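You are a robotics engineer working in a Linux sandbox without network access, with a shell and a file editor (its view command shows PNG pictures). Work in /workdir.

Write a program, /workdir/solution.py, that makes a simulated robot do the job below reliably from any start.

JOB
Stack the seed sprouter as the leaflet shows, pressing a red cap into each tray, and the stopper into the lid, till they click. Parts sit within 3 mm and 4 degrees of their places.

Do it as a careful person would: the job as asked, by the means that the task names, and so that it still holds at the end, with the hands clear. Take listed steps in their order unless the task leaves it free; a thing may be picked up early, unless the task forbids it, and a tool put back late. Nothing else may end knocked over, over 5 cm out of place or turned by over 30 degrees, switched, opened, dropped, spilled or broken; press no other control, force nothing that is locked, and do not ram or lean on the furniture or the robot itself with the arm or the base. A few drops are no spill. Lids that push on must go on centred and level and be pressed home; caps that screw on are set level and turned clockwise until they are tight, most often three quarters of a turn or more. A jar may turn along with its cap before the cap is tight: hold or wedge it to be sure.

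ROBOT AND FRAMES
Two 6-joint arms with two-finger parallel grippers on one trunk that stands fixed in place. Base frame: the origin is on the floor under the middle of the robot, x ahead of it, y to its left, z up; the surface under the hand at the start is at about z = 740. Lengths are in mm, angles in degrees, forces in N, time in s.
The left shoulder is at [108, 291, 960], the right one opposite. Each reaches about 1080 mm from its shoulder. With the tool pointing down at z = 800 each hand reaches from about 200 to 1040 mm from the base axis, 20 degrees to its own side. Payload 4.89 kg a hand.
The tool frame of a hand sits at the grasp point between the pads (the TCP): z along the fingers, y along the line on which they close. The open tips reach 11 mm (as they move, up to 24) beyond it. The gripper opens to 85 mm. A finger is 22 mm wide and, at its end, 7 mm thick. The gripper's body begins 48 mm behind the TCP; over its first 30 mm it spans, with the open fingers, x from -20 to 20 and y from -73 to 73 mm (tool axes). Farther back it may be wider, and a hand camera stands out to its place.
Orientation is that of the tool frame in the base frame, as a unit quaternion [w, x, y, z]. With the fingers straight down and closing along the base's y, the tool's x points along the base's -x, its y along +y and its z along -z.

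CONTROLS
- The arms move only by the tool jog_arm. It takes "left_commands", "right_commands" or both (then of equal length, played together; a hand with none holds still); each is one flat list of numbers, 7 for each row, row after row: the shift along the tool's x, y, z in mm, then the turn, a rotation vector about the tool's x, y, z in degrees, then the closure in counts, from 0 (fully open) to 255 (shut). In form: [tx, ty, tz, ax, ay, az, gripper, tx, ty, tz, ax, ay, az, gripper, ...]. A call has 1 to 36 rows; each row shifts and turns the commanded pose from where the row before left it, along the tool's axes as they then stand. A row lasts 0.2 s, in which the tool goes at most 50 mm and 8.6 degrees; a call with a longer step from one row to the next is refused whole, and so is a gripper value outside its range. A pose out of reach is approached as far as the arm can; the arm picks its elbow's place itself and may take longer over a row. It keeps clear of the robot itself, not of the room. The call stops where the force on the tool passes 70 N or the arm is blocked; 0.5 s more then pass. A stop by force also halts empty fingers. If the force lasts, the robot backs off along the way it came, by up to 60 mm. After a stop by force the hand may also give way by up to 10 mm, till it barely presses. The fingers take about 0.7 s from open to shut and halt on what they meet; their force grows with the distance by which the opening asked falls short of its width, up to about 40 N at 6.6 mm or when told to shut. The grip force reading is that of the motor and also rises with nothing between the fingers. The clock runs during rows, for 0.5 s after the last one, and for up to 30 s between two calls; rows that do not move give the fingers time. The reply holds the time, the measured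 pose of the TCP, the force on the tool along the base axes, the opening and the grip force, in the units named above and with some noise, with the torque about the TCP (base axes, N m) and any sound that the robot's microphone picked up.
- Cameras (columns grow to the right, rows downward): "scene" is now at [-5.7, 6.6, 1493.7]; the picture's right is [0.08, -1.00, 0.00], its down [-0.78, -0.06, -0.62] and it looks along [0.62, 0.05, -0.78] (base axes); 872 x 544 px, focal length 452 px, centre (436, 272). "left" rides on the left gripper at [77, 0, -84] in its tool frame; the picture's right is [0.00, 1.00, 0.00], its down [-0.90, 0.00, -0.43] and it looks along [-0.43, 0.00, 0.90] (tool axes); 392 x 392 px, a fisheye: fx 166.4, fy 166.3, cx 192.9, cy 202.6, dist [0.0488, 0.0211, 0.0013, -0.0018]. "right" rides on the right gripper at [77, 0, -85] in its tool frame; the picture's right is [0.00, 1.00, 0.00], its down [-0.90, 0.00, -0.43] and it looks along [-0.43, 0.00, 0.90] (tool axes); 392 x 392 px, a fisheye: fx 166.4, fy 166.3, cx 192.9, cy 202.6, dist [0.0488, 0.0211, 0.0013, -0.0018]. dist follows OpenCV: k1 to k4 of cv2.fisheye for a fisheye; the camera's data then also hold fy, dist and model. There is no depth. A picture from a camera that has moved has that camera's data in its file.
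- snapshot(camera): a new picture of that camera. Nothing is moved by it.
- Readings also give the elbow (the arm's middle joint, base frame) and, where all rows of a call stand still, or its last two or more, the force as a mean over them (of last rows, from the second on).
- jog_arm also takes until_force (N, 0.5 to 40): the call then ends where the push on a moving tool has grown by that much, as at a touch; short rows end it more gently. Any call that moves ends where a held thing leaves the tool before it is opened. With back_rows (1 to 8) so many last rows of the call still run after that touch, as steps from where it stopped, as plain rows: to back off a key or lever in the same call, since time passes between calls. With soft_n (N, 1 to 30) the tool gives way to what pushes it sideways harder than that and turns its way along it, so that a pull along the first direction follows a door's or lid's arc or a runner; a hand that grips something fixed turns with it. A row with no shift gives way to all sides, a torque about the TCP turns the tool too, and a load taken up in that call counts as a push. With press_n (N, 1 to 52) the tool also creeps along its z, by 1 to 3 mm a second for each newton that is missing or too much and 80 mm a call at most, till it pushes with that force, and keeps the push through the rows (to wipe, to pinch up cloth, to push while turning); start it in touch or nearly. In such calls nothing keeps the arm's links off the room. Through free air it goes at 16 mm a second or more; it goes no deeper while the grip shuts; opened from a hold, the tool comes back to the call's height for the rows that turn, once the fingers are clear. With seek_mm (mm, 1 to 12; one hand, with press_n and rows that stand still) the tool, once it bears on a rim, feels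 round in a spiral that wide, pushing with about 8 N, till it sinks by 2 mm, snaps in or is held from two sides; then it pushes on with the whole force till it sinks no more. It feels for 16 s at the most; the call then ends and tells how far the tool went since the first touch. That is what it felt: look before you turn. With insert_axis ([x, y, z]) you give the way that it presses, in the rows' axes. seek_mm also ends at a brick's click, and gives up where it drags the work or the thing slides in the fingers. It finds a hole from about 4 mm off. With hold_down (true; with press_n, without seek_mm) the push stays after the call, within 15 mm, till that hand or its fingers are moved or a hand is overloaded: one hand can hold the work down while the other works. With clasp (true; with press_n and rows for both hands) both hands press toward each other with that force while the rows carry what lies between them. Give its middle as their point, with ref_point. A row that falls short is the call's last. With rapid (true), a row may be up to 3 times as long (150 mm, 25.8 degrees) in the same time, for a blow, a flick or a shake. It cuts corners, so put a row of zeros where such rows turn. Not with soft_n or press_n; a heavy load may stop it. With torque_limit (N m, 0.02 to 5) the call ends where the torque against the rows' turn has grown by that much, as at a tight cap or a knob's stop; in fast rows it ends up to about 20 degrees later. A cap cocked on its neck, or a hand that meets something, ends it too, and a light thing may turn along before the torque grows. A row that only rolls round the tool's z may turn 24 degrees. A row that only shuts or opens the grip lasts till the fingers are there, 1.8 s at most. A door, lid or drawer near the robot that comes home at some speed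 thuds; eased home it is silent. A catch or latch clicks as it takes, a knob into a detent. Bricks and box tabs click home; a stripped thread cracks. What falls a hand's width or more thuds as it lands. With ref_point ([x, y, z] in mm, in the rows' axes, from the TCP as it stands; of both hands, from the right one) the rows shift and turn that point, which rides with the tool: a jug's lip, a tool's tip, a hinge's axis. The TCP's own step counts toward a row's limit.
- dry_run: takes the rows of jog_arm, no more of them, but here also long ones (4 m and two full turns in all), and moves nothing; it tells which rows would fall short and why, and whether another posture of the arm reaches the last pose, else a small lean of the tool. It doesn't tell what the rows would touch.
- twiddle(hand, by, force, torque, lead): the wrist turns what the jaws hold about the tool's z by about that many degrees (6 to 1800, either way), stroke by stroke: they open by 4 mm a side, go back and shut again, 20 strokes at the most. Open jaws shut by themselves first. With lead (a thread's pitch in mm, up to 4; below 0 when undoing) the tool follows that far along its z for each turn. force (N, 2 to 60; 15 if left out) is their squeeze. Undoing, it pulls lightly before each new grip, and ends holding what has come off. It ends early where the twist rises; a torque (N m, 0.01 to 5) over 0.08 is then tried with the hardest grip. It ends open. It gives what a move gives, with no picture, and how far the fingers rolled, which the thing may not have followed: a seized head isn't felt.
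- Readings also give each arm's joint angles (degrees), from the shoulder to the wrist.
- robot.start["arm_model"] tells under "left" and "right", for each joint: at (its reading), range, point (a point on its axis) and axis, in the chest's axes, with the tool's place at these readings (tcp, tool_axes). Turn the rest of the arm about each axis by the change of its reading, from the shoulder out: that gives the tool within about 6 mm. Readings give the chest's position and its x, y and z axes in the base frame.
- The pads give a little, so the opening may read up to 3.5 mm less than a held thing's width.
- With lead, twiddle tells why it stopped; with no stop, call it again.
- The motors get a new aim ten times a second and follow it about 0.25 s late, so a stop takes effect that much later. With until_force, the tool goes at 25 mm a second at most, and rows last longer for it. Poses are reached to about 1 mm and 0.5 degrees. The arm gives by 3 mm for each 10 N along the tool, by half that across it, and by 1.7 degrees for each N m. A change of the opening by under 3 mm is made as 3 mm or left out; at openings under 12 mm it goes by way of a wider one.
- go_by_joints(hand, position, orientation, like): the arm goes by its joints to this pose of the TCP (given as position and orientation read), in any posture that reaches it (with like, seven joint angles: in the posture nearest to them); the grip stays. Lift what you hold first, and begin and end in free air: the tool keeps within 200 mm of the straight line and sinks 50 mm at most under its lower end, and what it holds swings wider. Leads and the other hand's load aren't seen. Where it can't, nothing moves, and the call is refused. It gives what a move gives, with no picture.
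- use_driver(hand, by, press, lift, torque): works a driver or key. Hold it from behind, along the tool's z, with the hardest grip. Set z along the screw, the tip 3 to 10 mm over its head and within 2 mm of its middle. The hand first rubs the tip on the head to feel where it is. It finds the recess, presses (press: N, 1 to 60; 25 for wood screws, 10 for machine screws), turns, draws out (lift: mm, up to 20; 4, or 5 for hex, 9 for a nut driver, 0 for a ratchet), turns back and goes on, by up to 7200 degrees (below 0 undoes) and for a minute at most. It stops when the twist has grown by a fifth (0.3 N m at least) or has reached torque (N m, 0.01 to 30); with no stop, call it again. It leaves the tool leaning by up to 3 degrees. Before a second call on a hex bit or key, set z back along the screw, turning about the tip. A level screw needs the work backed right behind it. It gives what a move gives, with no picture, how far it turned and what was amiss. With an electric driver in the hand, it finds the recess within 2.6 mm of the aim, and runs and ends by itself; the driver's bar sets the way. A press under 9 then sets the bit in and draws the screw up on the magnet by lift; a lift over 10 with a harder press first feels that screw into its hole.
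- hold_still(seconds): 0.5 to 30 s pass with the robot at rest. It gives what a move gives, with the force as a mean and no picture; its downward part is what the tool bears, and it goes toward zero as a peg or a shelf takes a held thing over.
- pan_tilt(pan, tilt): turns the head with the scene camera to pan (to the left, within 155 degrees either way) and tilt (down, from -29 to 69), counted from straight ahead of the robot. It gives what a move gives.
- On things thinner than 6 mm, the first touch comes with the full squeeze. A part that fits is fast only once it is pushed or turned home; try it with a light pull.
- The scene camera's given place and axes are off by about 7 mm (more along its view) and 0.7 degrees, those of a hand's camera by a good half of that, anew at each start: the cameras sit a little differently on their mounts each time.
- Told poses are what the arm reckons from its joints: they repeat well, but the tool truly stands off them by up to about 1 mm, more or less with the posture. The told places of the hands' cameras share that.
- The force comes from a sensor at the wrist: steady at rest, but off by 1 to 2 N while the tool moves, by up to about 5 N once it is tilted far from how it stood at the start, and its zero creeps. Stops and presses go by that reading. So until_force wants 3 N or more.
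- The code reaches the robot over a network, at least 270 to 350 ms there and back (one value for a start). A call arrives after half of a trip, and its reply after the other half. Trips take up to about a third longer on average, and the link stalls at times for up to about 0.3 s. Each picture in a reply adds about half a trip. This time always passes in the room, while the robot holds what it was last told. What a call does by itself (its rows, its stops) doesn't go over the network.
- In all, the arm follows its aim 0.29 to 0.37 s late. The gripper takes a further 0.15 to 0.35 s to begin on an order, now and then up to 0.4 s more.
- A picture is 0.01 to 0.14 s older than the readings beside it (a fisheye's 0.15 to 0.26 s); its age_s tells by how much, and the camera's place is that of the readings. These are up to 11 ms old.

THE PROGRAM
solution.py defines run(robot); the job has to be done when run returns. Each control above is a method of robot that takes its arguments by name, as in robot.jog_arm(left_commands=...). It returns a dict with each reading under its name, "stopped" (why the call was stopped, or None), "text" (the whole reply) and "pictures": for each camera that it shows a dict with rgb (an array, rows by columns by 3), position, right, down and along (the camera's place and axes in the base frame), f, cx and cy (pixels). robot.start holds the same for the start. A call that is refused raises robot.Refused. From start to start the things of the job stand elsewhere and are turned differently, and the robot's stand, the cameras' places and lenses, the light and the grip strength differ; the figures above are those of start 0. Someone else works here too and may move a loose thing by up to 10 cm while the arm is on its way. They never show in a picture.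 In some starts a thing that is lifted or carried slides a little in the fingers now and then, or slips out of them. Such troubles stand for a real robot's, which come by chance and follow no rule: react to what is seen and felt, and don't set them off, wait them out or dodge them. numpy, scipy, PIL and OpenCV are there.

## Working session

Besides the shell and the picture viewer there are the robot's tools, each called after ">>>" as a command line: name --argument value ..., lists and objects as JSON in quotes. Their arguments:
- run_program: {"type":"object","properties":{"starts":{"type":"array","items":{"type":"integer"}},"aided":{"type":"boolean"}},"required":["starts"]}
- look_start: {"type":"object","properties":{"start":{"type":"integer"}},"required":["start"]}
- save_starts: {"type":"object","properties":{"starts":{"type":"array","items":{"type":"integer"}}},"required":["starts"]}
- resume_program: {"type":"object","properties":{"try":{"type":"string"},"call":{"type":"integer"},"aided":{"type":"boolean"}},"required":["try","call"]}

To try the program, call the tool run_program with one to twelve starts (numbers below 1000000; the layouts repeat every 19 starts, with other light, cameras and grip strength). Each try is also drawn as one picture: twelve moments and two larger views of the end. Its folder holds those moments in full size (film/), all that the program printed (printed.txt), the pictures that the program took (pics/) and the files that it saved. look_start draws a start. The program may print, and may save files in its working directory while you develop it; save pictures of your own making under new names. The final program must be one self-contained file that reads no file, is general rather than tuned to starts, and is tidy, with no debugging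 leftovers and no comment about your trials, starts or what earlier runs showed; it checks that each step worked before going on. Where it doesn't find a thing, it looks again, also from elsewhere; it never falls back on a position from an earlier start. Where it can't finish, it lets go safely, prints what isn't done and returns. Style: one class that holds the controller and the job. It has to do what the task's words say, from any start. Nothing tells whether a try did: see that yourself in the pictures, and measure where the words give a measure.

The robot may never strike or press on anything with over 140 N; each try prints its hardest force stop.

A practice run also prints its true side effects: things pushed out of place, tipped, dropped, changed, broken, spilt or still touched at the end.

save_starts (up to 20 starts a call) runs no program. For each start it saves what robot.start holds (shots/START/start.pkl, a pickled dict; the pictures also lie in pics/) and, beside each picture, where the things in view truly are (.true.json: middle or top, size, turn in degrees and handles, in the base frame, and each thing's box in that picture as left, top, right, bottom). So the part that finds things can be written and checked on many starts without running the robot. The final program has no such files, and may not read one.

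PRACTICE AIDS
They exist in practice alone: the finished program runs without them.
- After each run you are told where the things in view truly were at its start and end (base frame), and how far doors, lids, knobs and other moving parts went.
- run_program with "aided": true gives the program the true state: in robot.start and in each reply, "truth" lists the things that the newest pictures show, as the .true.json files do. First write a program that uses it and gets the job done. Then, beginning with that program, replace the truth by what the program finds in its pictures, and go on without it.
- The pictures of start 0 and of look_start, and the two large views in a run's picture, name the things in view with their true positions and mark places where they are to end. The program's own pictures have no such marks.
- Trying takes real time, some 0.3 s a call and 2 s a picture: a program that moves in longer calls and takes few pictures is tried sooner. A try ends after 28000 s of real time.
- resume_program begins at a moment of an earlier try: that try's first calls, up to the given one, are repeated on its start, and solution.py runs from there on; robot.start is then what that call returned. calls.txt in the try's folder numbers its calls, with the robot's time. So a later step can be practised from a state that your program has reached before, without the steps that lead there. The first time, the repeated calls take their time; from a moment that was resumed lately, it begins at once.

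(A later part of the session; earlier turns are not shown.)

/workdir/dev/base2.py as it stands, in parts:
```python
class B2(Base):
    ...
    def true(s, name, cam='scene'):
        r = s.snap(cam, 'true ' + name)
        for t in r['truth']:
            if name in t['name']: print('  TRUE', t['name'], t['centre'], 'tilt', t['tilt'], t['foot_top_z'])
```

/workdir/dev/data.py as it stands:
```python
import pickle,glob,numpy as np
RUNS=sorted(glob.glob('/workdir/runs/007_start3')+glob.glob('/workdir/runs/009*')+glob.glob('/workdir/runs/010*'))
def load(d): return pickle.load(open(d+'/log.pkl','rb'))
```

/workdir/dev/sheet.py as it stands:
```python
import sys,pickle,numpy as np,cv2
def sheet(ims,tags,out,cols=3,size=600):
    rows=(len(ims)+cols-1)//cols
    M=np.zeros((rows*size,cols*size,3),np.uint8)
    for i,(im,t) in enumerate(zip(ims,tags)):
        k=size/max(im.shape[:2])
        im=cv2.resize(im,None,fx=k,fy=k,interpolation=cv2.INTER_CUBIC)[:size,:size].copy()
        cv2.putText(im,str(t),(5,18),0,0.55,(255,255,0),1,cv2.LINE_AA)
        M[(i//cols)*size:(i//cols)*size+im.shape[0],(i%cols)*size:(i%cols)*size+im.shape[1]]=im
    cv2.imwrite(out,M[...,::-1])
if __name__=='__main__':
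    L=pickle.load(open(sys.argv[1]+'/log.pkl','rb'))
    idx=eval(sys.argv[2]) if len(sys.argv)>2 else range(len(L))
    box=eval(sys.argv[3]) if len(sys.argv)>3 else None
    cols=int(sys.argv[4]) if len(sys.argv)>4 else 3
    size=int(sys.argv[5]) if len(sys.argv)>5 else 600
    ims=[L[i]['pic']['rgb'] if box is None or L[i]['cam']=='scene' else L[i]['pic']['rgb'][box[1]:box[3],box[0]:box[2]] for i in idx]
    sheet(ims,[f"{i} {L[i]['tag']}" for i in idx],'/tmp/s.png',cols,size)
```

View /tmp/s.png

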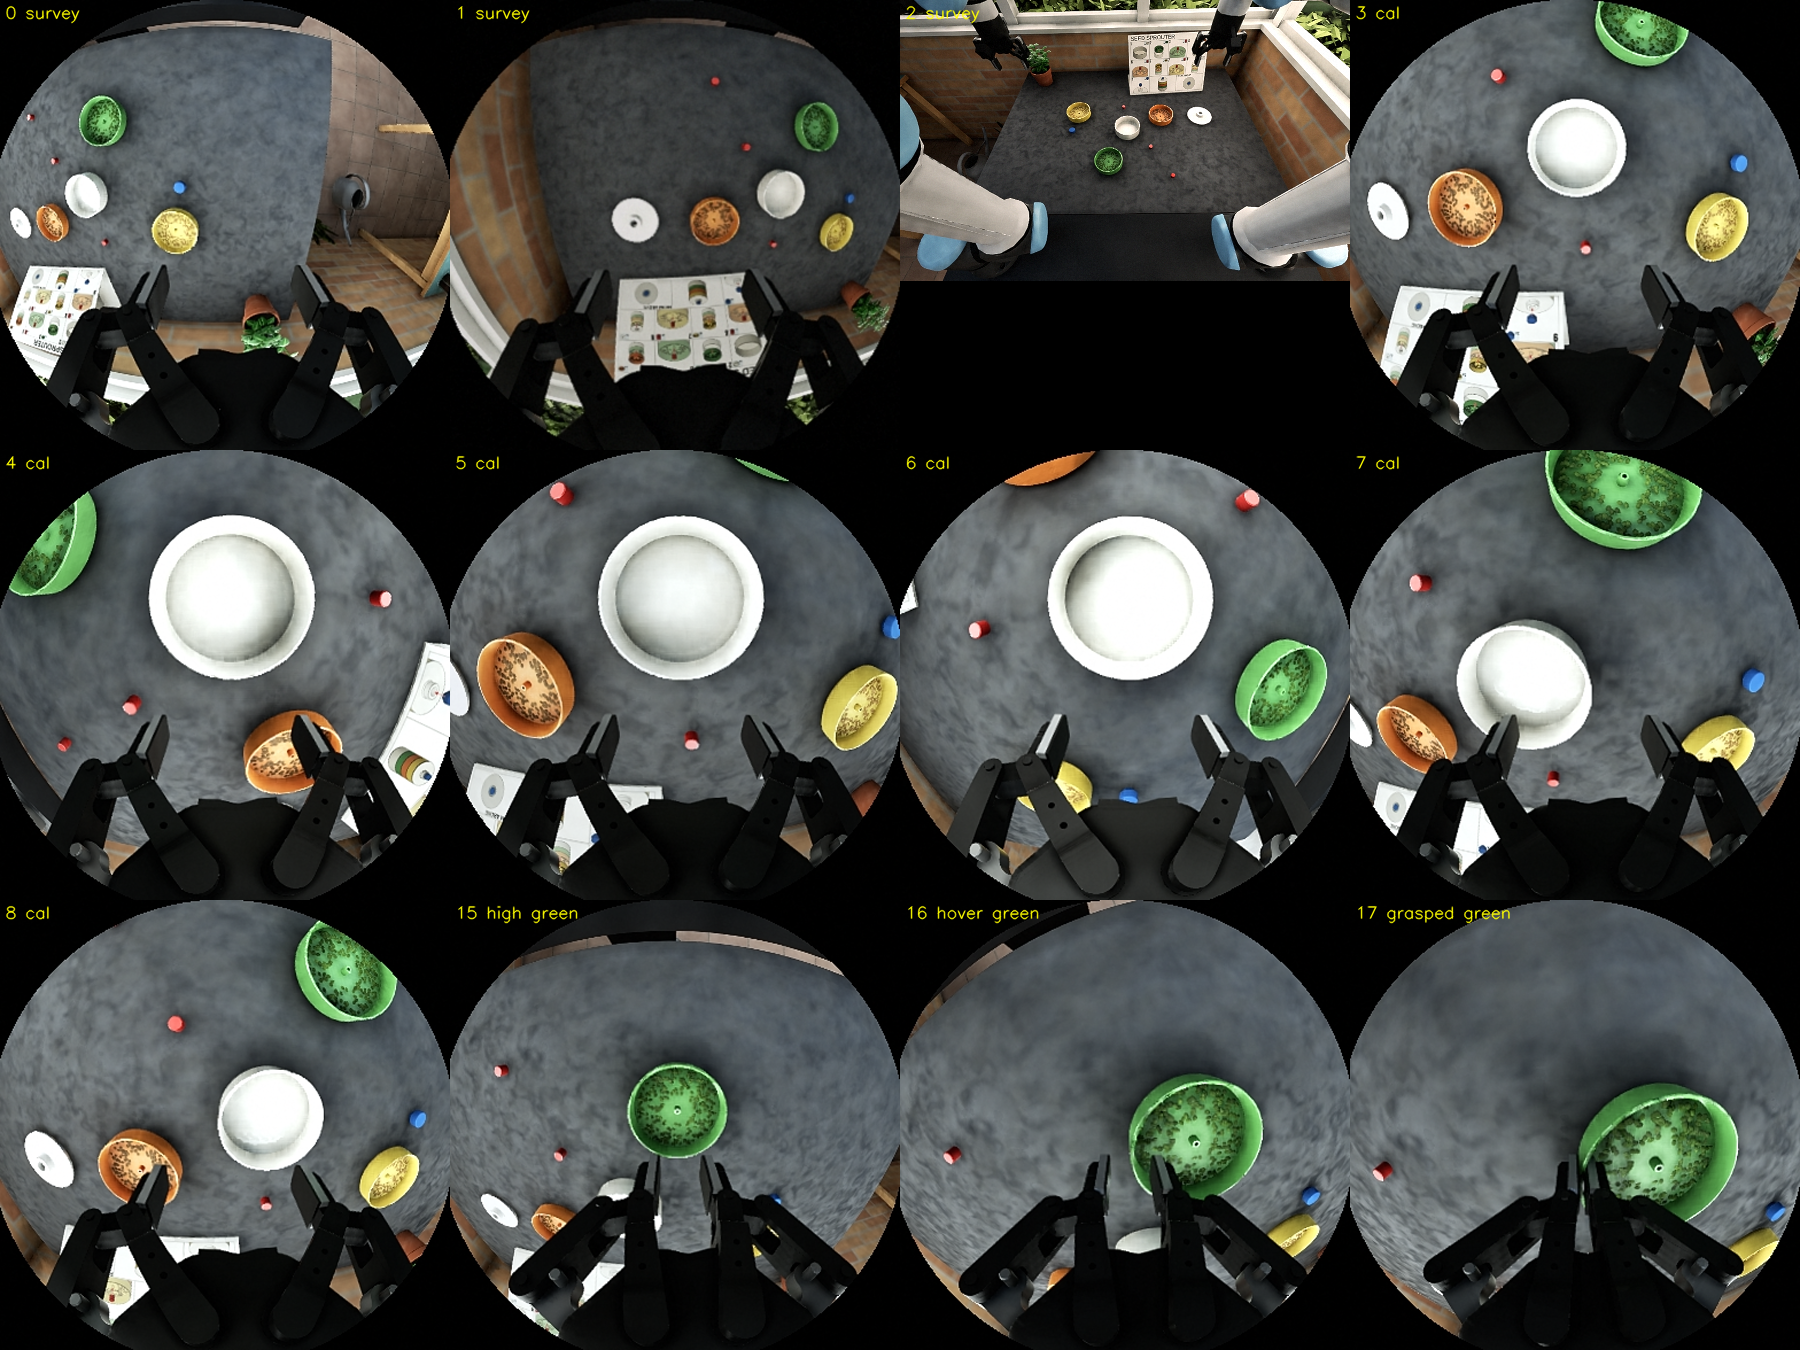

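View /workdir/start0/pics/000_scene.png

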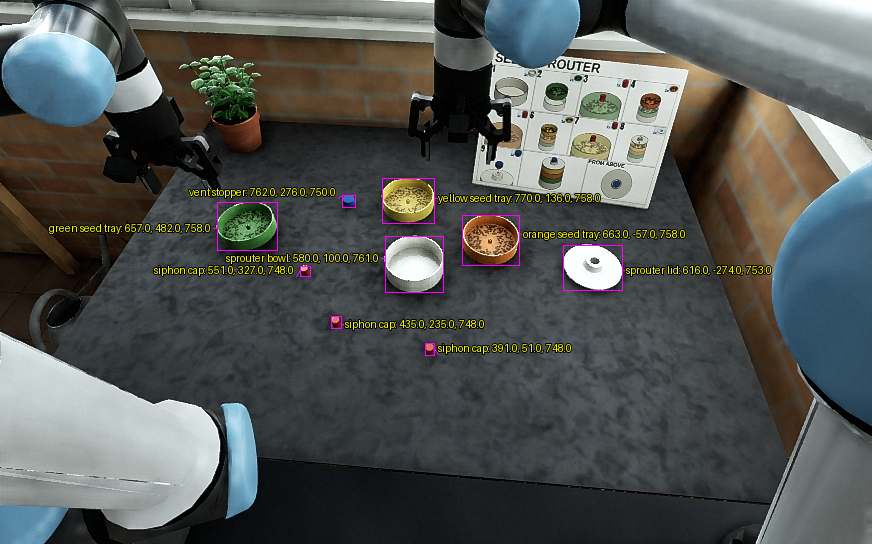

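```bash
cd /workdir; cat dev/e8.py; echo; tail -50 runs/014_start2/printed.txt | cut -c1-220; cat shots/3/pics/000_scene.true.json | head -c 1500
```

```text
def run(robot):
    s = B3.__new__(B3); s.robot = robot; s.last = robot.start; s.log = []; s.grip = {'left': 250, 'right': 0}
    h = 'left'
    s.cmd = {h: (None, s.pose(h)[1])}
    def show(tag, r):
        print(tag, r['left_position'], r['left_force'], r['left_wrist_torque'], r.get('heard'), [(t['centre'], t['tilt'], t['foot_top_z']) for t in r['truth'] if 'green' in t['name'] or ('cap' in t['name'] and t['centre'][2] > 770)])
    show('start', s.last)
    s.rel(h, [0, 0, 45], 3); s.setgrip(h, 150)
    s.settle(h, [680, 149, 830]); s.go(h, [680, 149, 818], step=5); show('shut', s.setgrip(h, 255))
    for i in range(4): show('pull', s.rel(h, [0, 0, 1.5], 2))
    show('up', s.rel(h, [0, 0, 10], 2))
    for k in range(2):
        show('touch', s.rel(h, [0, 0, -20], 20, until_force=4))
        for i in range(5):
            r = s.rel(h, [0, 0, -2.5], 2); show('push', r)
            if 'heard' in r: return
        show('up', s.rel(h, [0, 0, 25], 3))

start [679.3, 148.6, 827.6] [-10.6, 1.7, 45.7] [0.04, 0.4, -0.02] None [([680.0, 149.0, 793.0], 0, [775.0, 811.0]), ([681.0, 149.0, 796.0], 0, [787.0, 804.0])]
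grip left 150 34.8 0.1 [0.4, -0.2, 0.3] t 154.5 None
grip left 255 15.5 40.2 [0.7, -0.2, 0.5] t 158.9 None
shut [679.2, 149.0, 817.9] [0.7, -0.2, 0.5] [0.05, 0.11, -0.02] None [([680.0, 150.0, 793.0], 0, [775.0, 811.0]), ([680.0, 149.0, 796.0], 0, [787.0, 804.0])]
pull [679.2, 148.9, 818.8] [0.8, -0.1, -0.6] [0.0, 0.11, 0.0] None [([680.0, 150.0, 794.0], 0, [775.0, 812.0]), ([680.0, 149.0, 796.0], 0, [788.0, 805.0])]
pull [679.2, 148.7, 820.5] [0.8, 0.1, -0.8] [-0.01, 0.1, -0.02] None [([680.0, 150.0, 795.0], 0, [777.0, 814.0]), ([680.0, 149.0, 798.0], 0, [790.0, 807.0])]
pull [679.3, 149.1, 822.0] [1.0, 0.5, -1.1] [-0.07, 0.13, -0.01] None [([680.0, 150.0, 797.0], 0, [779.0, 815.0]), ([680.0, 149.0, 800.0], 0, [791.0, 808.0])]
pull [679.4, 148.9, 822.9] [1.0, 0.3, -1.2] [-0.04, 0.12, -0.01] None [([680.0, 150.0, 798.0], 0, [780.0, 816.0]), ([680.0, 149.0, 801.0], 0, [792.0, 809.0])]
up [679.2, 149.1, 833.3] [0.6, -0.1, -1.5] [0.02, 0.08, 0.0] None [([680.0, 150.0, 809.0], 0, [790.0, 827.0]), ([680.0, 149.0, 811.0], 0, [803.0, 820.0])]
touch [679.1, 149.1, 818.0] [0.9, 0.0, 0.7] [0.01, 0.1, 0.0] None [([680.0, 150.0, 793.0], 0, [775.0, 811.0]), ([680.0, 149.0, 796.0], 0, [787.0, 804.0])]
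push [679.1, 149.1, 818.0] [-0.4, 0.3, 4.6] [0.03, 0.09, 0.01] None [([680.0, 150.0, 793.0], 0, [775.0, 811.0]), ([680.0, 149.0, 796.0], 0, [787.0, 804.0])]
push [679.1, 149.1, 818.0] [-1.5, 0.7, 9.0] [0.03, 0.15, 0.01] None [([680.0, 150.0, 793.0], 0, [775.0, 811.0]), ([680.0, 149.0, 796.0], 0, [787.0, 804.0])]
push [679.1, 149.1, 817.9] [-3.3, 1.4, 15.5] [0.04, 0.19, 0.01] None [([680.0, 150.0, 793.0], 0, [775.0, 811.0]), ([680.0, 149.0, 796.0], 0, [787.0, 804.0])]
push [679.1, 149.0, 817.9] [-4.2, 1.6, 20.0] [0.07, 0.23, 0.02] None [([680.0, 150.0, 793.0], 0, [775.0, 811.0]), ([680.0, 149.0, 796.0], 0, [787.0, 804.0])]
push [679.5, 149.1, 817.5] [-5.4, 2.0, 24.9] [0.1, 0.2, 0.02] None [([680.0, 150.0, 793.0], 0, [775.0, 811.0]), ([681.0, 149.0, 796.0], 0, [787.0, 804.0])]
up [679.4, 149.2, 830.8] [0.8, -0.6, -1.1] [0.09, 0.1, 0.0] None [([680.0, 150.0, 806.0], 1, [788.0, 825.0]), ([680.0, 150.0, 809.0], 1, [801.0, 818.0])]
touch [679.5, 149.0, 817.3] [0.8, -0.1, 0.4] [-0.01, 0.07, 0.01] None [([680.0, 150.0, 793.0], 0, [775.0, 811.0]), ([680.0, 150.0, 796.0], 0, [787.0, 804.0])]
push [679.5, 149.0, 817.2] [-0.2, 0.0, 4.4] [0.05, 0.1, 0.02] None [([680.0, 150.0, 793.0], 0, [775.0, 811.0]), ([680.0, 150.0, 796.0], 0, [787.0, 804.0])]
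push [679.5, 149.0, 817.2] [-1.2, 0.5, 8.8] [0.04, 0.16, 0.02] None [([680.0, 150.0, 793.0], 0, [775.0, 811.0]), ([680.0, 150.0, 796.0], 0, [787.0, 804.0])]
push [679.5, 149.0, 817.2] [-3.0, 1.1, 15.2] [0.07, 0.24, 0.02] None [([680.0, 150.0, 793.0], 0, [775.0, 811.0]), ([680.0, 150.0, 796.0], 0, [787.0, 804.0])]
push [679.5, 149.0, 817.2] [-4.3, 1.5, 19.5] [0.07, 0.24, 0.02] None [([680.0, 150.0, 793.0], 0, [775.0, 811.0]), ([680.0, 150.0, 796.0], 0, [787.0, 804.0])]
push [679.5, 149.0, 816.9] [-5.5, 2.0, 24.8] [0.09, 0.27, 0.04] None [([680.0, 150.0, 793.0], 0, [775.0, 811.0]), ([680.0, 150.0, 796.0], 0, [787.0, 804.0])]
up [679.6, 149.2, 830.5] [0.4, -0.1, -1.2] [0.01, 0.02, 0.0] None [([680.0, 150.0, 807.0], 1, [788.0, 825.0]), ([680.0, 150.0, 810.0], 1, [801.0, 818.0])]
{"time_s": 0.0, "things": [{"name": "green seed tray", "centre": [388.0, 138.0, 758.0], "size": [122.0, 122.0, 36.0], "yaw": -167.0, "tilt": 0, "foot_top_z": [740.0, 776.0], "box": [341, 298, 404, 358]}, {"name": "orange seed tray", "centre": [698.0, -49.0, 758.0], "size": [122.0, 122.0, 36.0], "yaw": -89.0, "tilt": 0, "foot_top_z": [740.0, 776.0], "box": [441, 195, 491, 239]}, {"name": "yellow seed tray", "centre": [791.0, 372.0, 758.0], "size": [122.0, 122.0, 36.0], "yaw": 143.0, "tilt": 0, "foot_top_z": [740.0, 776.0], "box": [277, 168, 327, 208]}, {"name": "sprouter lid", "centre": [530.0, -143.0, 753.0], "size": [120.0, 120.0, 27.0], "yaw": 55.0, "tilt": 0, "foot_top_z": [740.0, 767.0], "box": [482, 255, 536, 300]}, {"name": "siphon cap", "centre": [780.0, 73.0, 748.0], "size": [16.0, 15.0, 17.0], "yaw": 72.0, "tilt": 0, "foot_top_z": [740.0, 757.0], "box": [414, 192, 421, 201]}, {"name": "siphon cap", "centre": [795.0, 140.0, 748.0], "size": [16.0, 15.0, 17.0], "yaw": 126.0, "tilt": 0, "foot_top_z":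 [740.0, 757.0], "box": [389, 188, 396, 197]}, {"name": "siphon cap", "centre": [480.0, -30.0, 748.0], "size": [16.0, 15.0, 17.0], "yaw": 128.0, "tilt": 0, "foot_top_z": [740.0, 757.0], "box": [454, 289, 461, 299]}, {"name": "vent stopper", "centre": [553.0, 282.0, 750.0], "size": [28.0, 28.0, 21.0], "yaw": -125.0, "tilt": 0, "foot_top_z": [740.0, 761.0], "box": [312, 256, 326, 269]}, {"name": "sprouter bowl", "centre": [580.0, 150.0, 761.0], "size": [122.0, 122.0, 42.0], "ya
```

```bash
cd /workdir; python3 - <<'E'
import sys,json,pickle; sys.path.insert(0,'dev')
from sheet import sheet
import numpy as np
ims=[];tags=[]
for s in range(19):
    S=pickle.load(open(f'shots/{s}/start.pkl','rb'))
    T=json.load(open(f'shots/{s}/pics/000_scene.true.json'))
    if isinstance(T,dict): T=T.get('things',T)
    b=[t for t in T if 'leaf' in t['name']]
    im=S['pictures']['scene']['rgb']
    if b:
        l,t,r,bb=[int(v) for v in b[0]['box']]
        ims.append(im[max(t,0):bb,max(l,0):r]);tags.append(s)
    else: print(s,[t['name'] for t in T])
if ims: sheet(ims,tags,'/tmp/s.png',5,380)
E
```

```text
0 ['green seed tray', 'orange seed tray', 'yellow seed tray', 'sprouter lid', 'siphon cap', 'siphon cap', 'siphon cap', 'vent stopper', 'sprouter bowl']
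1 ['green seed tray', 'orange seed tray', 'yellow seed tray', 'sprouter lid', 'siphon cap', 'siphon cap', 'siphon cap', 'vent stopper', 'sprouter bowl']
2 ['green seed tray', 'orange seed tray', 'yellow seed tray', 'sprouter lid', 'siphon cap', 'siphon cap', 'siphon cap', 'vent stopper', 'sprouter bowl']
3 ['green seed tray', 'orange seed tray', 'yellow seed tray', 'sprouter lid', 'siphon cap', 'siphon cap', 'siphon cap', 'vent stopper', 'sprouter bowl']
5 ['green seed tray', 'orange seed tray', 'yellow seed tray', 'sprouter lid', 'siphon cap', 'siphon cap', 'siphon cap', 'vent stopper', 'sprouter bowl']
6 ['green seed tray', 'orange seed tray', 'yellow seed tray', 'sprouter lid', 'siphon cap', 'siphon cap', 'siphon cap', 'vent stopper', 'sprouter bowl']
7 ['green seed tray', 'orange seed tray', 'yellow seed tray', 'sprouter lid', 'siphon cap', 'siphon cap', 'siphon cap', 'vent stopper', 'sprouter bowl']
8 ['green seed tray', 'orange seed tray', 'yellow seed tray', 'sprouter lid', 'siphon cap', 'siphon cap', 'siphon cap', 'vent stopper', 'sprouter bowl', 'pot of basil']
9 ['green seed tray', 'orange seed tray', 'yellow seed tray', 'sprouter lid', 'siphon cap', 'siphon cap', 'siphon cap', 'vent stopper', 'sprouter bowl']
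12 ['green seed tray', 'orange seed tray', 'yellow seed tray', 'sprouter lid', 'siphon cap', 'siphon cap', 'siphon cap', 'vent stopper', 'sprouter bowl']
18 ['green seed tray', 'orange seed tray', 'yellow seed tray', 'sprouter lid', 'siphon cap', 'siphon cap', 'siphon cap', 'vent stopper', 'sprouter bowl']
```

```bash
cd /workdir; python3 - <<'E'
import sys,json,pickle; sys.path.insert(0,'dev')
from sheet import sheet
import numpy as np, cv2
ims=[];tags=[]
for s in range(19):
    S=pickle.load(open(f'shots/{s}/start.pkl','rb'))
    im=S['pictures']['scene']['rgb']
    ims.append(im[20:240,330:760]);tags.append(s)
M=np.zeros((5*330,4*645,3),np.uint8)
for i,im in enumerate(ims):
    M[i//4*330:i//4*330+330,i%4*645:i%4*645+645]=cv2.resize(im,(645,330),interpolation=cv2.INTER_CUBIC)
cv2.imwrite('/tmp/s.png',M[...,::-1])
E
```

```text
(no output)
```

View /tmp/s.png

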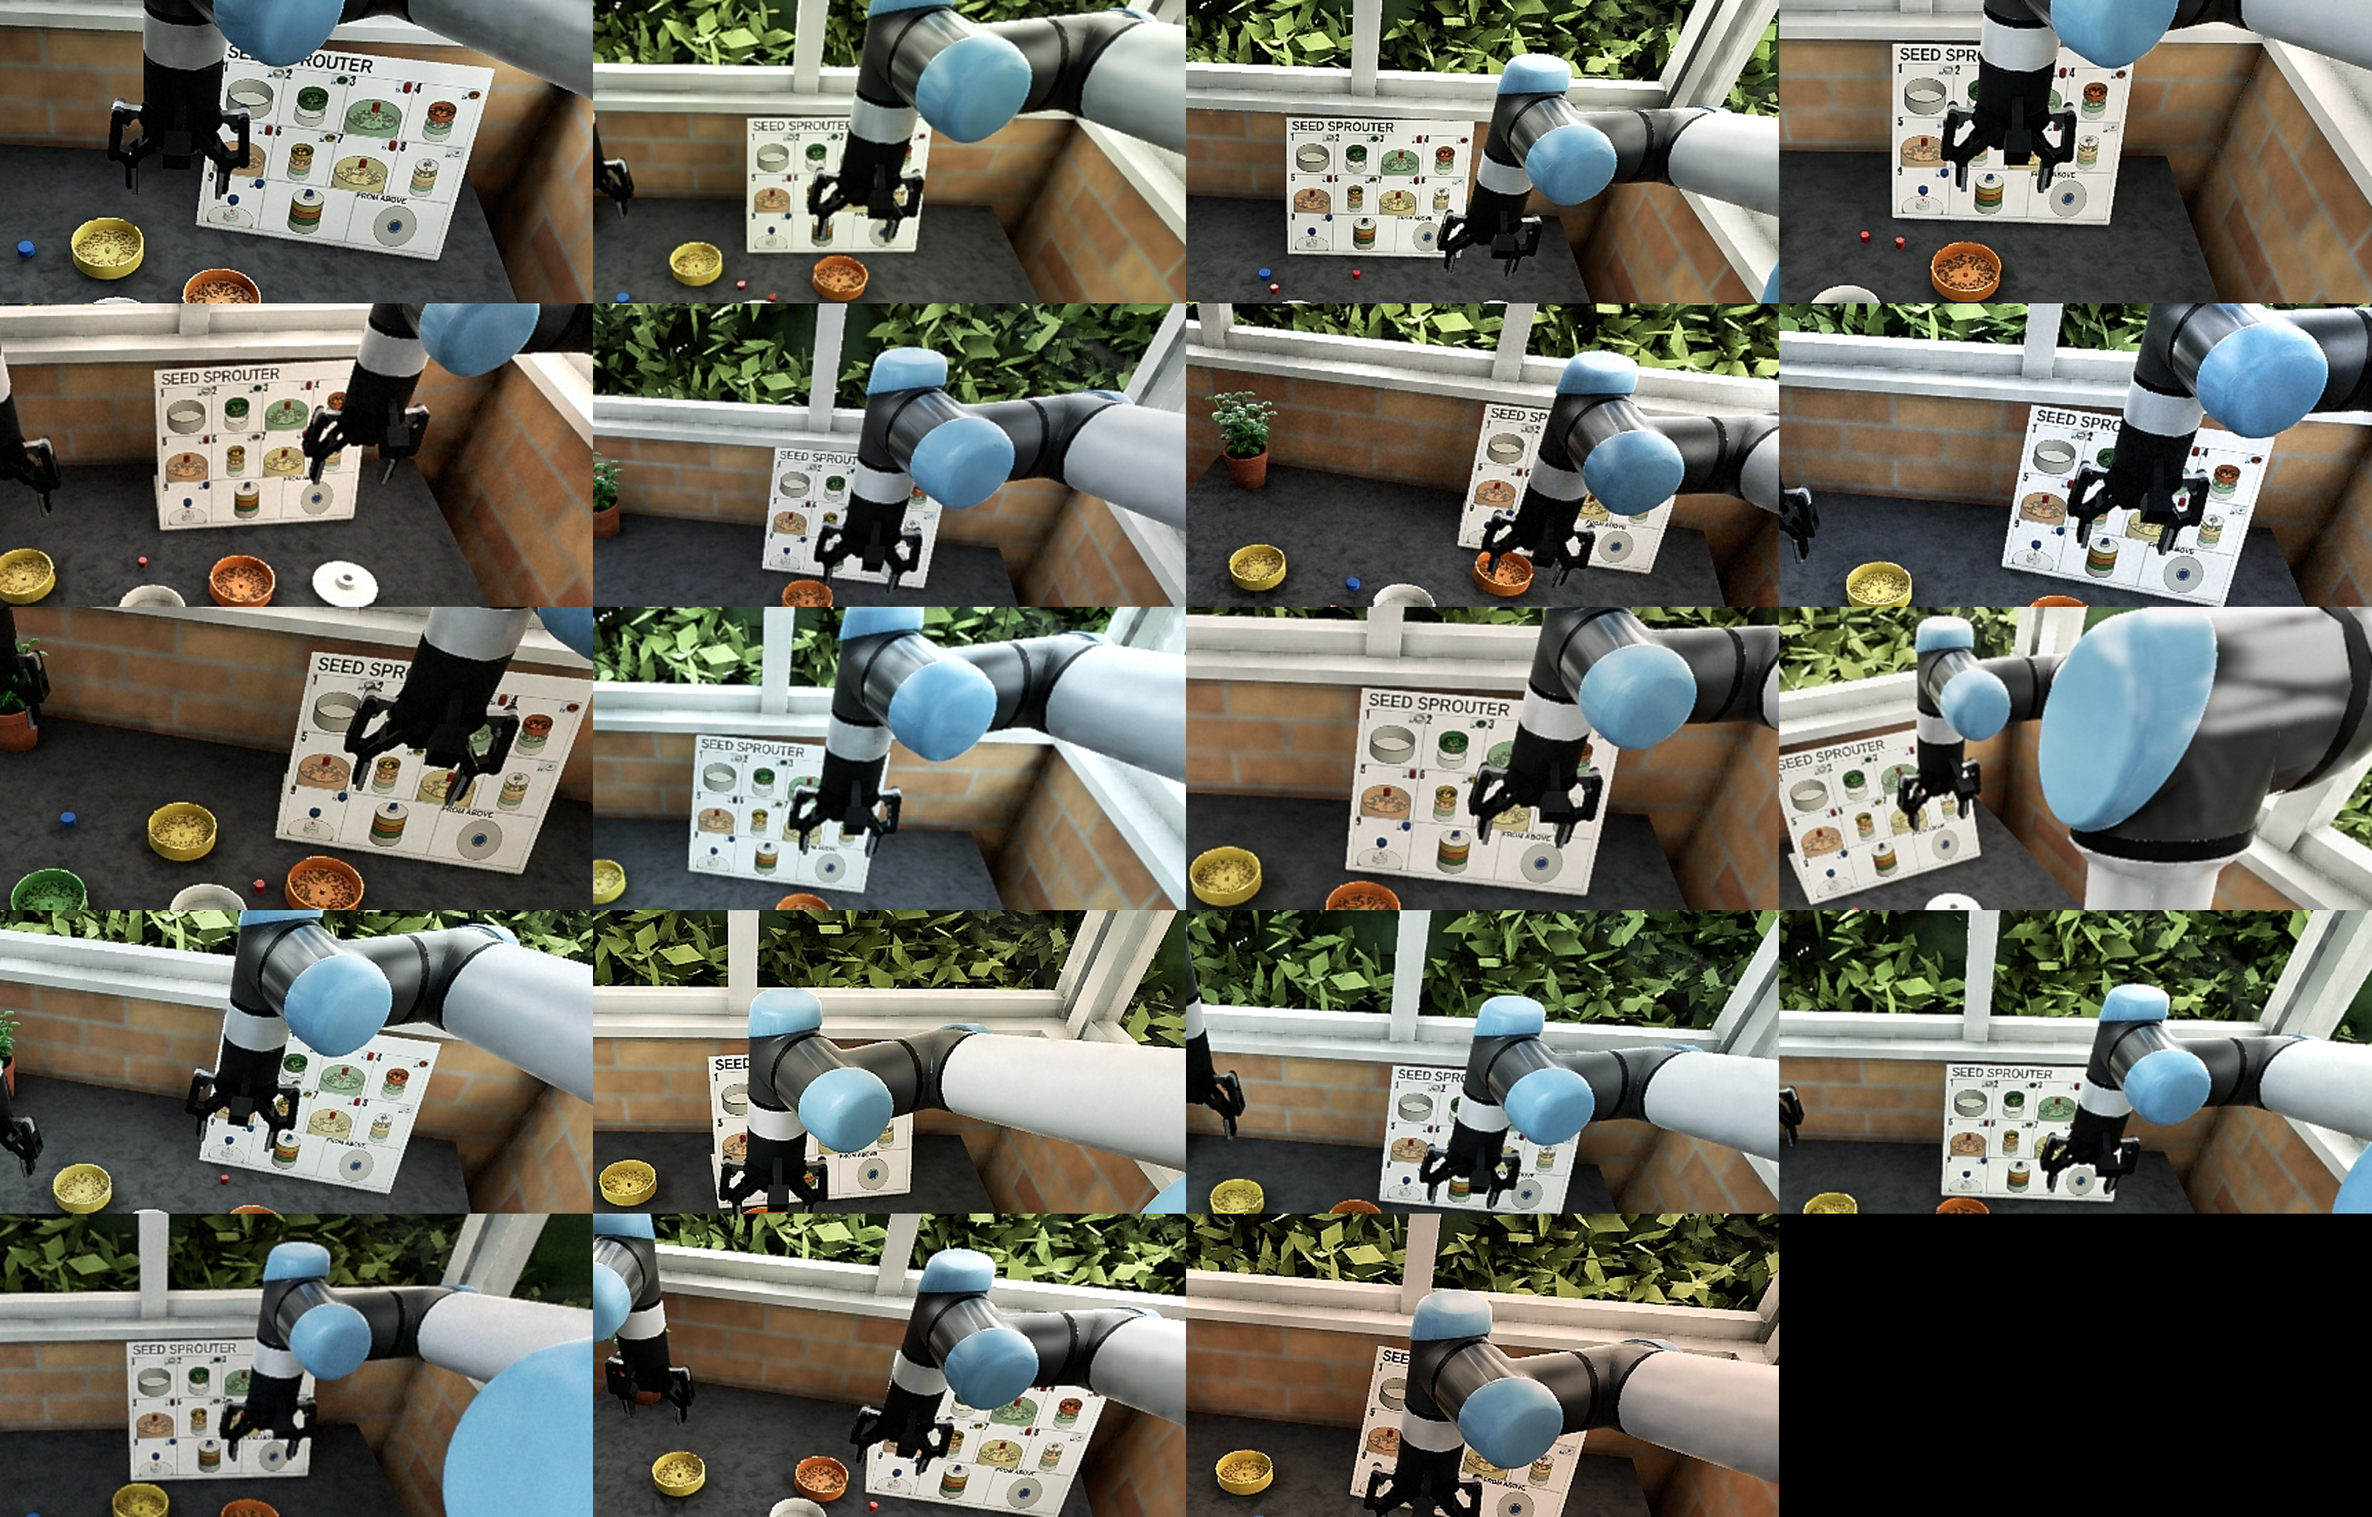

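```bash
mkdir -p /workdir/dev/v && cd /workdir && cat > dev/v/vis.py <<'E'
from types import SimpleNamespace as Item
import cv2
import numpy as np
from scipy.optimize import least_squares
from scipy.spatial.transform import Rotation

TABLE = 740.0
UP = np.array([0.0, 0.0, 1.0])
TRAY = ((56.5, 0), (61, 7), (61, 36))
KINDS = {
    'bowl': Item(colour='white', rings=((61, 40), (61, 42))),
    'green tray': Item(colour='green', rings=TRAY),
    'orange tray': Item(colour='orange', rings=TRAY),
    'yellow tray': Item(colour='yellow', rings=TRAY),
    'lid': Item(colour='white', rings=((60, 7), (60, 10), (18, 27))),
    'cap': Item(colour='red', rings=((7.8, 0), (7.8, 17))),
    'stopper': Item(colour='blue', rings=((7.5, 0), (13.5, 8), (13.5, 21))),
}
HUES = {'red': (1, 11, 0.25), 'orange': (23, 12, 0.35), 'yellow': (49, 13, 0.3), 'green': (115, 35, 0.2), 'blue': (214, 18, 0.4)}

class Vis:
    def __init__(self):
        self.mount = {c: np.zeros(6) for c in ('left', 'right', 'scene')}

    def prepare(self, camera, raw, hand=None):
        rgb = raw['rgb'].astype(np.float32)
        high, low = rgb.max(2), rgb.min(2)
        grey = np.median(rgb[(high > 40) & (high < 130) & (high - low < 0.3 * high)], axis=0)
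        rgb *= grey.mean() / grey
        hue = cv2.cvtColor(rgb, cv2.COLOR_RGB2HSV)[..., 0]
        high, low = rgb.max(2), rgb.min(2)
        return Item(camera=camera, raw=raw, hue=hue, high=high, low=low, grey=float(grey.mean()), hand=hand, maps={})

    def tint(self, pic, colour):
        if colour not in pic.maps:
            chroma = pic.high - pic.low
            if colour == 'white':
                strength = np.maximum(pic.low - chroma, 0)
                mask = strength / (1.65 * pic.grey)
            else:
                hue, spread, least = HUES[colour]
                off = np.abs((pic.hue - hue + 180) % 360 - 180)
                strength = chroma * np.clip((spread - off) / 6 + 0.5, 0, 1)
                mask = strength / (least * (pic.high + 20))
            pic.maps[colour] = strength.astype(np.float32), np.clip(2 * mask - 1.5, 0, 1).astype(np.float32)
        return pic.maps[colour]

    def eye(self, pic, mount=None):
        mount = self.mount[pic.camera] if mount is None else mount
        axes = np.array([pic.raw[k] for k in ('right', 'down', 'along')], float).T
        return pic.raw['position'] + axes @ mount[:3], axes @ Rotation.from_rotvec(mount[3:], degrees=True).as_matrix()

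    def project(self, pic, points, mount=None):
        position, axes = self.eye(pic, mount)
        local, raw = (points - position) @ axes, pic.raw
        radius = np.hypot(local[..., 0], local[..., 1]) + 1e-9
        angle = np.arctan2(radius, local[..., 2])
        if raw.get('model') == 'fisheye':
            spread = angle * np.polyval([*raw['dist'][::-1], 1], np.minimum(angle, 1.5) ** 2)
        else:
            spread = np.tan(np.minimum(angle, 1.5))
        return local[..., :2] * (spread / radius)[..., None] * [raw['f'], raw.get('fy', raw['f'])] + [raw['cx'], raw['cy']]

    @staticmethod
    def sample(image, pixels):
        pixels = pixels.astype(np.float32)
        return cv2.remap(image, pixels[..., 0], pixels[..., 1], cv2.INTER_LINEAR)

    @staticmethod
    def frame(axis):
        side = np.cross(axis, [0, 1, 0] if abs(axis[1]) < 0.9 else [1, 0, 0])
        side /= np.linalg.norm(side)
        return np.array([side, np.cross(axis, side), axis]).T

    def hidden(self, pic, points):
        pixels = self.project(pic, points)
        rows, columns = pic.hue.shape
        out = (pixels < 4).any(-1) | (pixels > [columns - 5, rows - 5]).any(-1)
        if pic.hand is None:
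            return out
        out |= np.linalg.norm(pixels - [columns / 2, rows / 2], axis=-1) > 0.5 * rows
        eye = self.eye(pic)[0]
        ray = points - eye
        length = np.linalg.norm(ray, axis=-1, keepdims=True)
        steps = np.minimum(np.arange(40, 220, 3.0)[:, None, None], length - 3)
        x, y, z = np.moveaxis((eye + steps * ray / length - pic.hand.position) @ pic.hand.axes, -1, 0)
        half, tip = pic.hand.width / 2, np.interp(pic.hand.width, [28, 42, 64, 85], [26, 24, 20, 13])
        inside = (np.abs(x) < 13) & (z < tip) & (np.abs(y) > half - 0.5) & (np.abs(y) < half + 12 + 0.6 * (tip - z))
        inside |= (np.abs(x) < 22) & (z < -20) & (np.abs(y) > half - 8) | (np.abs(x) < 25) & (z < -42)
        if pic.hand.load is not None:
            cx, cy, cz, r, h = pic.hand.load
            inside |= (np.hypot(x - cx, y - cy) < r + 3) & (np.abs(z - cz) < h / 2 + 6)
        return out | inside.any(0)

    def outline(self, pic, part, count=72):
        turn = np.linspace(0, 2 * np.pi, 96, endpoint=False)
        rings = np.concatenate([np.c_[r * np.cos(turn), r * np.sin(turn), np.full(96, h)] for r, h in KINDS[part.kind].rings])
        points = part.base + rings @ self.frame(part.axis).T
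        rays = points - self.eye(pic)[0]
        local = rays @ self.frame(rays.mean(0) / np.linalg.norm(rays.mean(0)))
        flat = 1000 * local[:, :2] / local[:, 2:]
        hull = cv2.convexHull(flat.astype(np.float32), returnPoints=False).ravel()
        hull = np.append(hull, hull[0])
        run = np.append(0, np.cumsum(np.linalg.norm(np.diff(flat[hull], axis=0), axis=1)))
        at = np.linspace(0, run[-1], count, endpoint=False)
        points = np.array([np.interp(at, run, column) for column in points[hull].T]).T
        pixels = self.project(pic, points)
        normals = (np.roll(pixels, -1, 0) - np.roll(pixels, 1, 0))[:, ::-1] * [1, -1]
        normals *= np.sign(np.sum(normals * (pixels - pixels.mean(0)))) / np.linalg.norm(normals, axis=1, keepdims=True)
        seen = ~self.hidden(pic, points)
        return points[seen], pixels[seen], normals[seen]

    def edges(self, pic, part, reach):
        points, pixels, normals = self.outline(pic, part)
        if not len(points):
            return Item(pic=pic, points=points, normals=normals, pixels=pixels, seen=0)
        steps = np.arange(-reach - 2, reach + 2.01, 0.25)
        lines = pixels[:, None] + steps[None, :, None] * normals[:, None]
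        strength, mask = (self.sample(m, lines) for m in self.tint(pic, KINDS[part.kind].colour))
        falls = (mask[:, :-1] >= 0.5) & (mask[:, 1:] < 0.5) & (np.abs(steps[1:]) <= reach)
        rough = steps[falls.shape[1] - np.argmax(falls[:, ::-1], axis=1)]
        middles = steps[1:] - 0.125
        slope = np.maximum(-np.diff(strength, axis=1), 0) ** 2 * (np.abs(middles - rough[:, None] + 0.4) < 1.8) + 1e-9
        fine = (slope * middles).sum(1) / slope.sum(1)
        found = falls.any(1)
        return Item(pic=pic, points=points[found], normals=normals[found], pixels=(pixels + fine[:, None] * normals)[found], seen=len(points))

    def fit(self, pics, part, play, mount_play=(0,) * 6, reaches=(7, 4, 2.5)):
        part = Item(**vars(part))
        start, start_axis, start_mount = part.base, part.axis, self.mount[pics[0].camera]
        scale = np.array([*play, 0.4, *mount_play], float)
        free = scale > 0
        state = np.zeros(13)
        middle = KINDS[part.kind].rings[-1][1] / 2
        def pose(state):
            turn = Rotation.from_rotvec(state[3:6], degrees=True).as_matrix()
            axis = turn @ start_axis
            return start + middle * (start_axis - axis) + state[:3], axis, turn
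        for reach in reaches:
            views = [self.edges(pic, part, reach) for pic in pics]
            turned = pose(state)[2]
            local = [(view.points - part.base) @ turned for view in views]
            def misses(values):
                state[free] = values * scale[free]
                base, _, turn = pose(state)
                mount = start_mount + state[7:] if any(mount_play) else None
                return np.concatenate([np.sum((view.pixels - self.project(view.pic, base + own @ turn.T, mount)) * view.normals, 1) - state[6] for view, own in zip(views, local)])
            soft = reach / 6
            def cost(values):
                miss = misses(values) / soft
                return np.append(np.sign(miss) * np.sqrt(np.log1p(miss ** 2)), 0.5 * values)
            best = least_squares(cost, state[free] / scale[free], max_nfev=15, x_scale='jac').x
            miss = misses(best)
            part.base, part.axis, _ = pose(state)
            self.mount[pics[0].camera] = start_mount + state[7:]
        seen = sum(view.seen for view in views)
        part.match = float(np.exp(-(miss / 0.8) ** 2).sum() / max(seen, 20 * len(pics)))
        part.bias, part.seen, part.rms = state[6], seen, np.median(np.abs(miss)) * 1.48 if len(miss) else 9
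        return part

    def spots(self, pic, kind, floor=TABLE, near=None, within=150):
        shape = KINDS[kind]
        radius = max(r for r, _ in shape.rings)
        height = {'bowl': 30, 'lid': 10}.get(kind, shape.rings[-1][1] * 0.6)
        cell = 2.0 if radius < 30 else 4.0
        low, high = ((230, -620), (1100, 750)) if near is None else (near[:2] - within - 90, near[:2] + within + 90)
        x, y = np.meshgrid(*(np.arange(a, b, cell) for a, b in zip(low, high)), indexing='ij')
        pixels = self.project(pic, np.stack([x, y, np.full_like(x, floor + height)], -1))
        mask = self.sample(self.tint(pic, shape.colour)[1], pixels)
        busy = self.sample(np.maximum(pic.high > 1.8 * pic.grey, pic.high - pic.low > 0.35 * (pic.high + 20)).astype(np.float32), pixels)
        def disc(image, r):
            span = np.arange(-int(r / cell) - 1, int(r / cell) + 2) * cell
            kernel = np.clip((r - np.hypot(span[:, None], span)) / cell + 0.5, 0, 1).astype(np.float32)
            return cv2.filter2D(image, -1, kernel, borderType=cv2.BORDER_CONSTANT), kernel.sum()
        def ring(image, a, b):
            (inner, n), (outer, m) = disc(image, a), disc(image, b)
            return (outer - inner) / (m - n)
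        inside, area = disc(mask, radius + 2)
        score = inside / area - ring(mask, radius + 8, radius + 22) - ring(busy, radius + 10, radius + 28) * 0.7
        if near is not None:
            score[np.hypot(x - near[0], y - near[1]) > within] = 0
        found = []
        while score.max() > 0.2 and len(found) < 6:
            i = np.unravel_index(np.argmax(score), score.shape)
            found.append(Item(kind=kind, base=np.array([x[i], y[i], floor]), axis=UP, score=float(score[i])))
            score[np.hypot(x - x[i], y - y[i]) < 1.5 * radius + 6] = 0
        return found
E
cat > dev/v/t1.py <<'E'
import sys,json,time; sys.path[:0]=['/workdir/dev','/workdir/dev/v']
from data import *; from vis import *
NAME={'bowl':'bowl','green tray':'green','orange tray':'orange','yellow tray':'yellow','lid':'lid','cap':'cap','stopper':'stopper'}
def hand(e,load=None):
    h=e['cam']
    if h=='scene': return None
    w,x,y,z=e[h+'_orientation']
    return Item(position=np.array(e[h+'_position']),axes=Rotation.from_quat([x,y,z,w]).as_matrix(),width=e[h+'_gripper_width'],load=load)
def truths(d):
    T=json.load(open(f"/workdir/shots/{d.split('start')[1]}/pics/000_scene.true.json"))['things']; return T
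if __name__=='__main__':
  for d in RUNS:
    L=load(d); V=Vis(); T=truths(d)
    for e in L[:3]:
        if e['cam']!='scene' and len(sys.argv)<2: continue
        p=V.prepare(e['cam'],e['pic'],hand(e)); t=time.time(); out=''
        for k in KINDS:
            S=V.spots(p,k); G=[np.array(t['centre'][:2]) for t in T+e['truth'] if NAME[k] in t['name']]
            out+=f' {NAME[k][:3]}:'
            for s in S:
                err=min(np.linalg.norm(g-s.base[:2]) for g in G)
                out+=f' {s.score:.2f}'+(f'({err:.0f})' if err<45 else '!')
        print(d[-7:],e['cam'][0],out)
E
python3 dev/v/t1.py
```

```text
_start3 s  bow: 0.88! 0.79(6) 0.52! gre: 0.95(3) ora: 0.63(4) 0.48! 0.32! yel: 0.51(8) lid: 0.94(4) 0.66! 0.52! cap: 0.98(4) 0.93(6) 0.92(5) 0.40(23) 0.27(24) sto: 0.96(3)
_start1 s  bow: 0.95! 0.65(20) 0.51! gre: 0.78(11) ora: 0.69! 0.47! 0.45(6) 0.44! 0.21! yel: 0.46(5) lid: 0.97(15) 0.55! 0.52! 0.21! cap: 0.99(13) 0.86(13) 0.80(22) 0.35(31) sto: 0.95(18)
_start2 s  bow: 0.87! 0.71(6) 0.52! gre: 0.83(8) ora: 0.84(10) 0.50! 0.23! yel: 0.60(13) lid: 0.94(13) 0.64! 0.52! cap: 0.91(12) 0.89(11) 0.86(16) 0.45(22) 0.24(15) sto: 0.91(13)
start10 s  bow: 0.91! 0.72(10) 0.47! gre: 0.76(13) ora: 0.52(19) 0.44! 0.37! 0.35! yel: 0.49(30) lid: 0.97(4) 0.63! 0.48! cap: 0.98(5) 0.97(6) 0.93(9) 0.26(26) sto: 0.96(14)
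start11 s  bow: 0.91! 0.68(10) 0.30! gre: 0.93(9) ora: 0.54(18) 0.52! 0.30! 0.29! yel: 0.58(4) lid: 0.96(10) 0.60! 0.31! cap: 0.94(7) 0.93(11) 0.91(5) 0.29(28) sto: 0.91(12)
_start4 s  bow: 0.93! 0.80(16) 0.50! gre: 0.92(15) 0.22! ora: 0.62(11) 0.48! 0.23! yel: 0.61(21) lid: 0.98(18) 0.73! 0.49! cap: 0.99(15) 0.98(16) 0.94(14) 0.23(25) 0.21! sto: 0.98(15)
_start5 s  bow: 0.92! 0.63(15) 0.48! gre: 0.83(12) ora: 0.50! 0.48(7) 0.27! yel: 0.53(11) lid: 0.96(19) 0.55! 0.47! 0.29! 0.27! cap: 0.97(17) 0.97(13) 0.96(12) 0.20(14) sto: 0.97(13)
_start6 s  bow: 0.89! 0.63(16) 0.44! 0.34! 0.31! 0.28! gre: 0.73(5) ora: 0.47(8) 0.26! 0.22! 0.20! yel: 0.49(8) lid: 0.96(9) 0.58! 0.43! 0.36! 0.31! 0.30! cap: 0.97(9) 0.94(7) 0.90(7) 0.46! 0.22! 0.21(23) sto: 0.94(11)
_start7 s  bow: 0.85! 0.66(3) 0.52! gre: 0.69(2) ora: 0.65! 0.62(8) 0.35! 0.35! 0.29! 0.27! yel: 0.56(14) lid: 0.92(11) 0.58! 0.52! cap: 0.96(6) 0.94(10) 0.94(12) sto: 0.82(5)
_start8 s  bow: 0.91! 0.67(18) 0.43! gre: 0.68(13) ora: 0.50(17) 0.43! 0.39! 0.21! yel: 0.46(36) lid: 0.97(14) 0.55! 0.43! cap: 0.98(20) 0.97(20) 0.93(21) 0.23(14) sto: 0.93(19)
_start9 s  bow: 0.89! 0.72(8) 0.47! gre: 0.89(8) ora: 0.60(10) 0.39! 0.36! 0.32! 0.27! 0.20! yel: 0.52(17) lid: 0.95(7) 0.62! 0.47! cap: 0.98(8) 0.96(8) 0.95(10) sto: 0.93(8)
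```

```bash
cd /workdir && cat > dev/v/t2.py <<'E'
from t1 import *
from sheet import sheet
ims=[];tags=[]
for d,i in ((RUNS[2],2),(RUNS[9],2),(RUNS[9],15),(RUNS[6],30),(RUNS[6],44),(RUNS[9],44)):
    e=load(d)[i]; V=Vis(); p=V.prepare(e['cam'],e['pic'],hand(e))
    col=dict(red=(255,0,0),orange=(255,140,0),yellow=(255,255,0),green=(0,255,0),blue=(0,80,255),white=(255,255,255))
    M=sum(V.tint(p,c)[1][...,None]*np.array(v) for c,v in col.items()).clip(0,255).astype(np.uint8)
    sl=np.s_[20:420,230:660] if e['cam']=='scene' else np.s_[:,:]
    ims+=[e['pic']['rgb'][sl],M[sl]];tags+=[d[-7:]+e['tag'],'']
sheet(ims,tags,'/tmp/s.png',4,480)
E
python3 dev/v/t2.py
```

```text
(no output)
```

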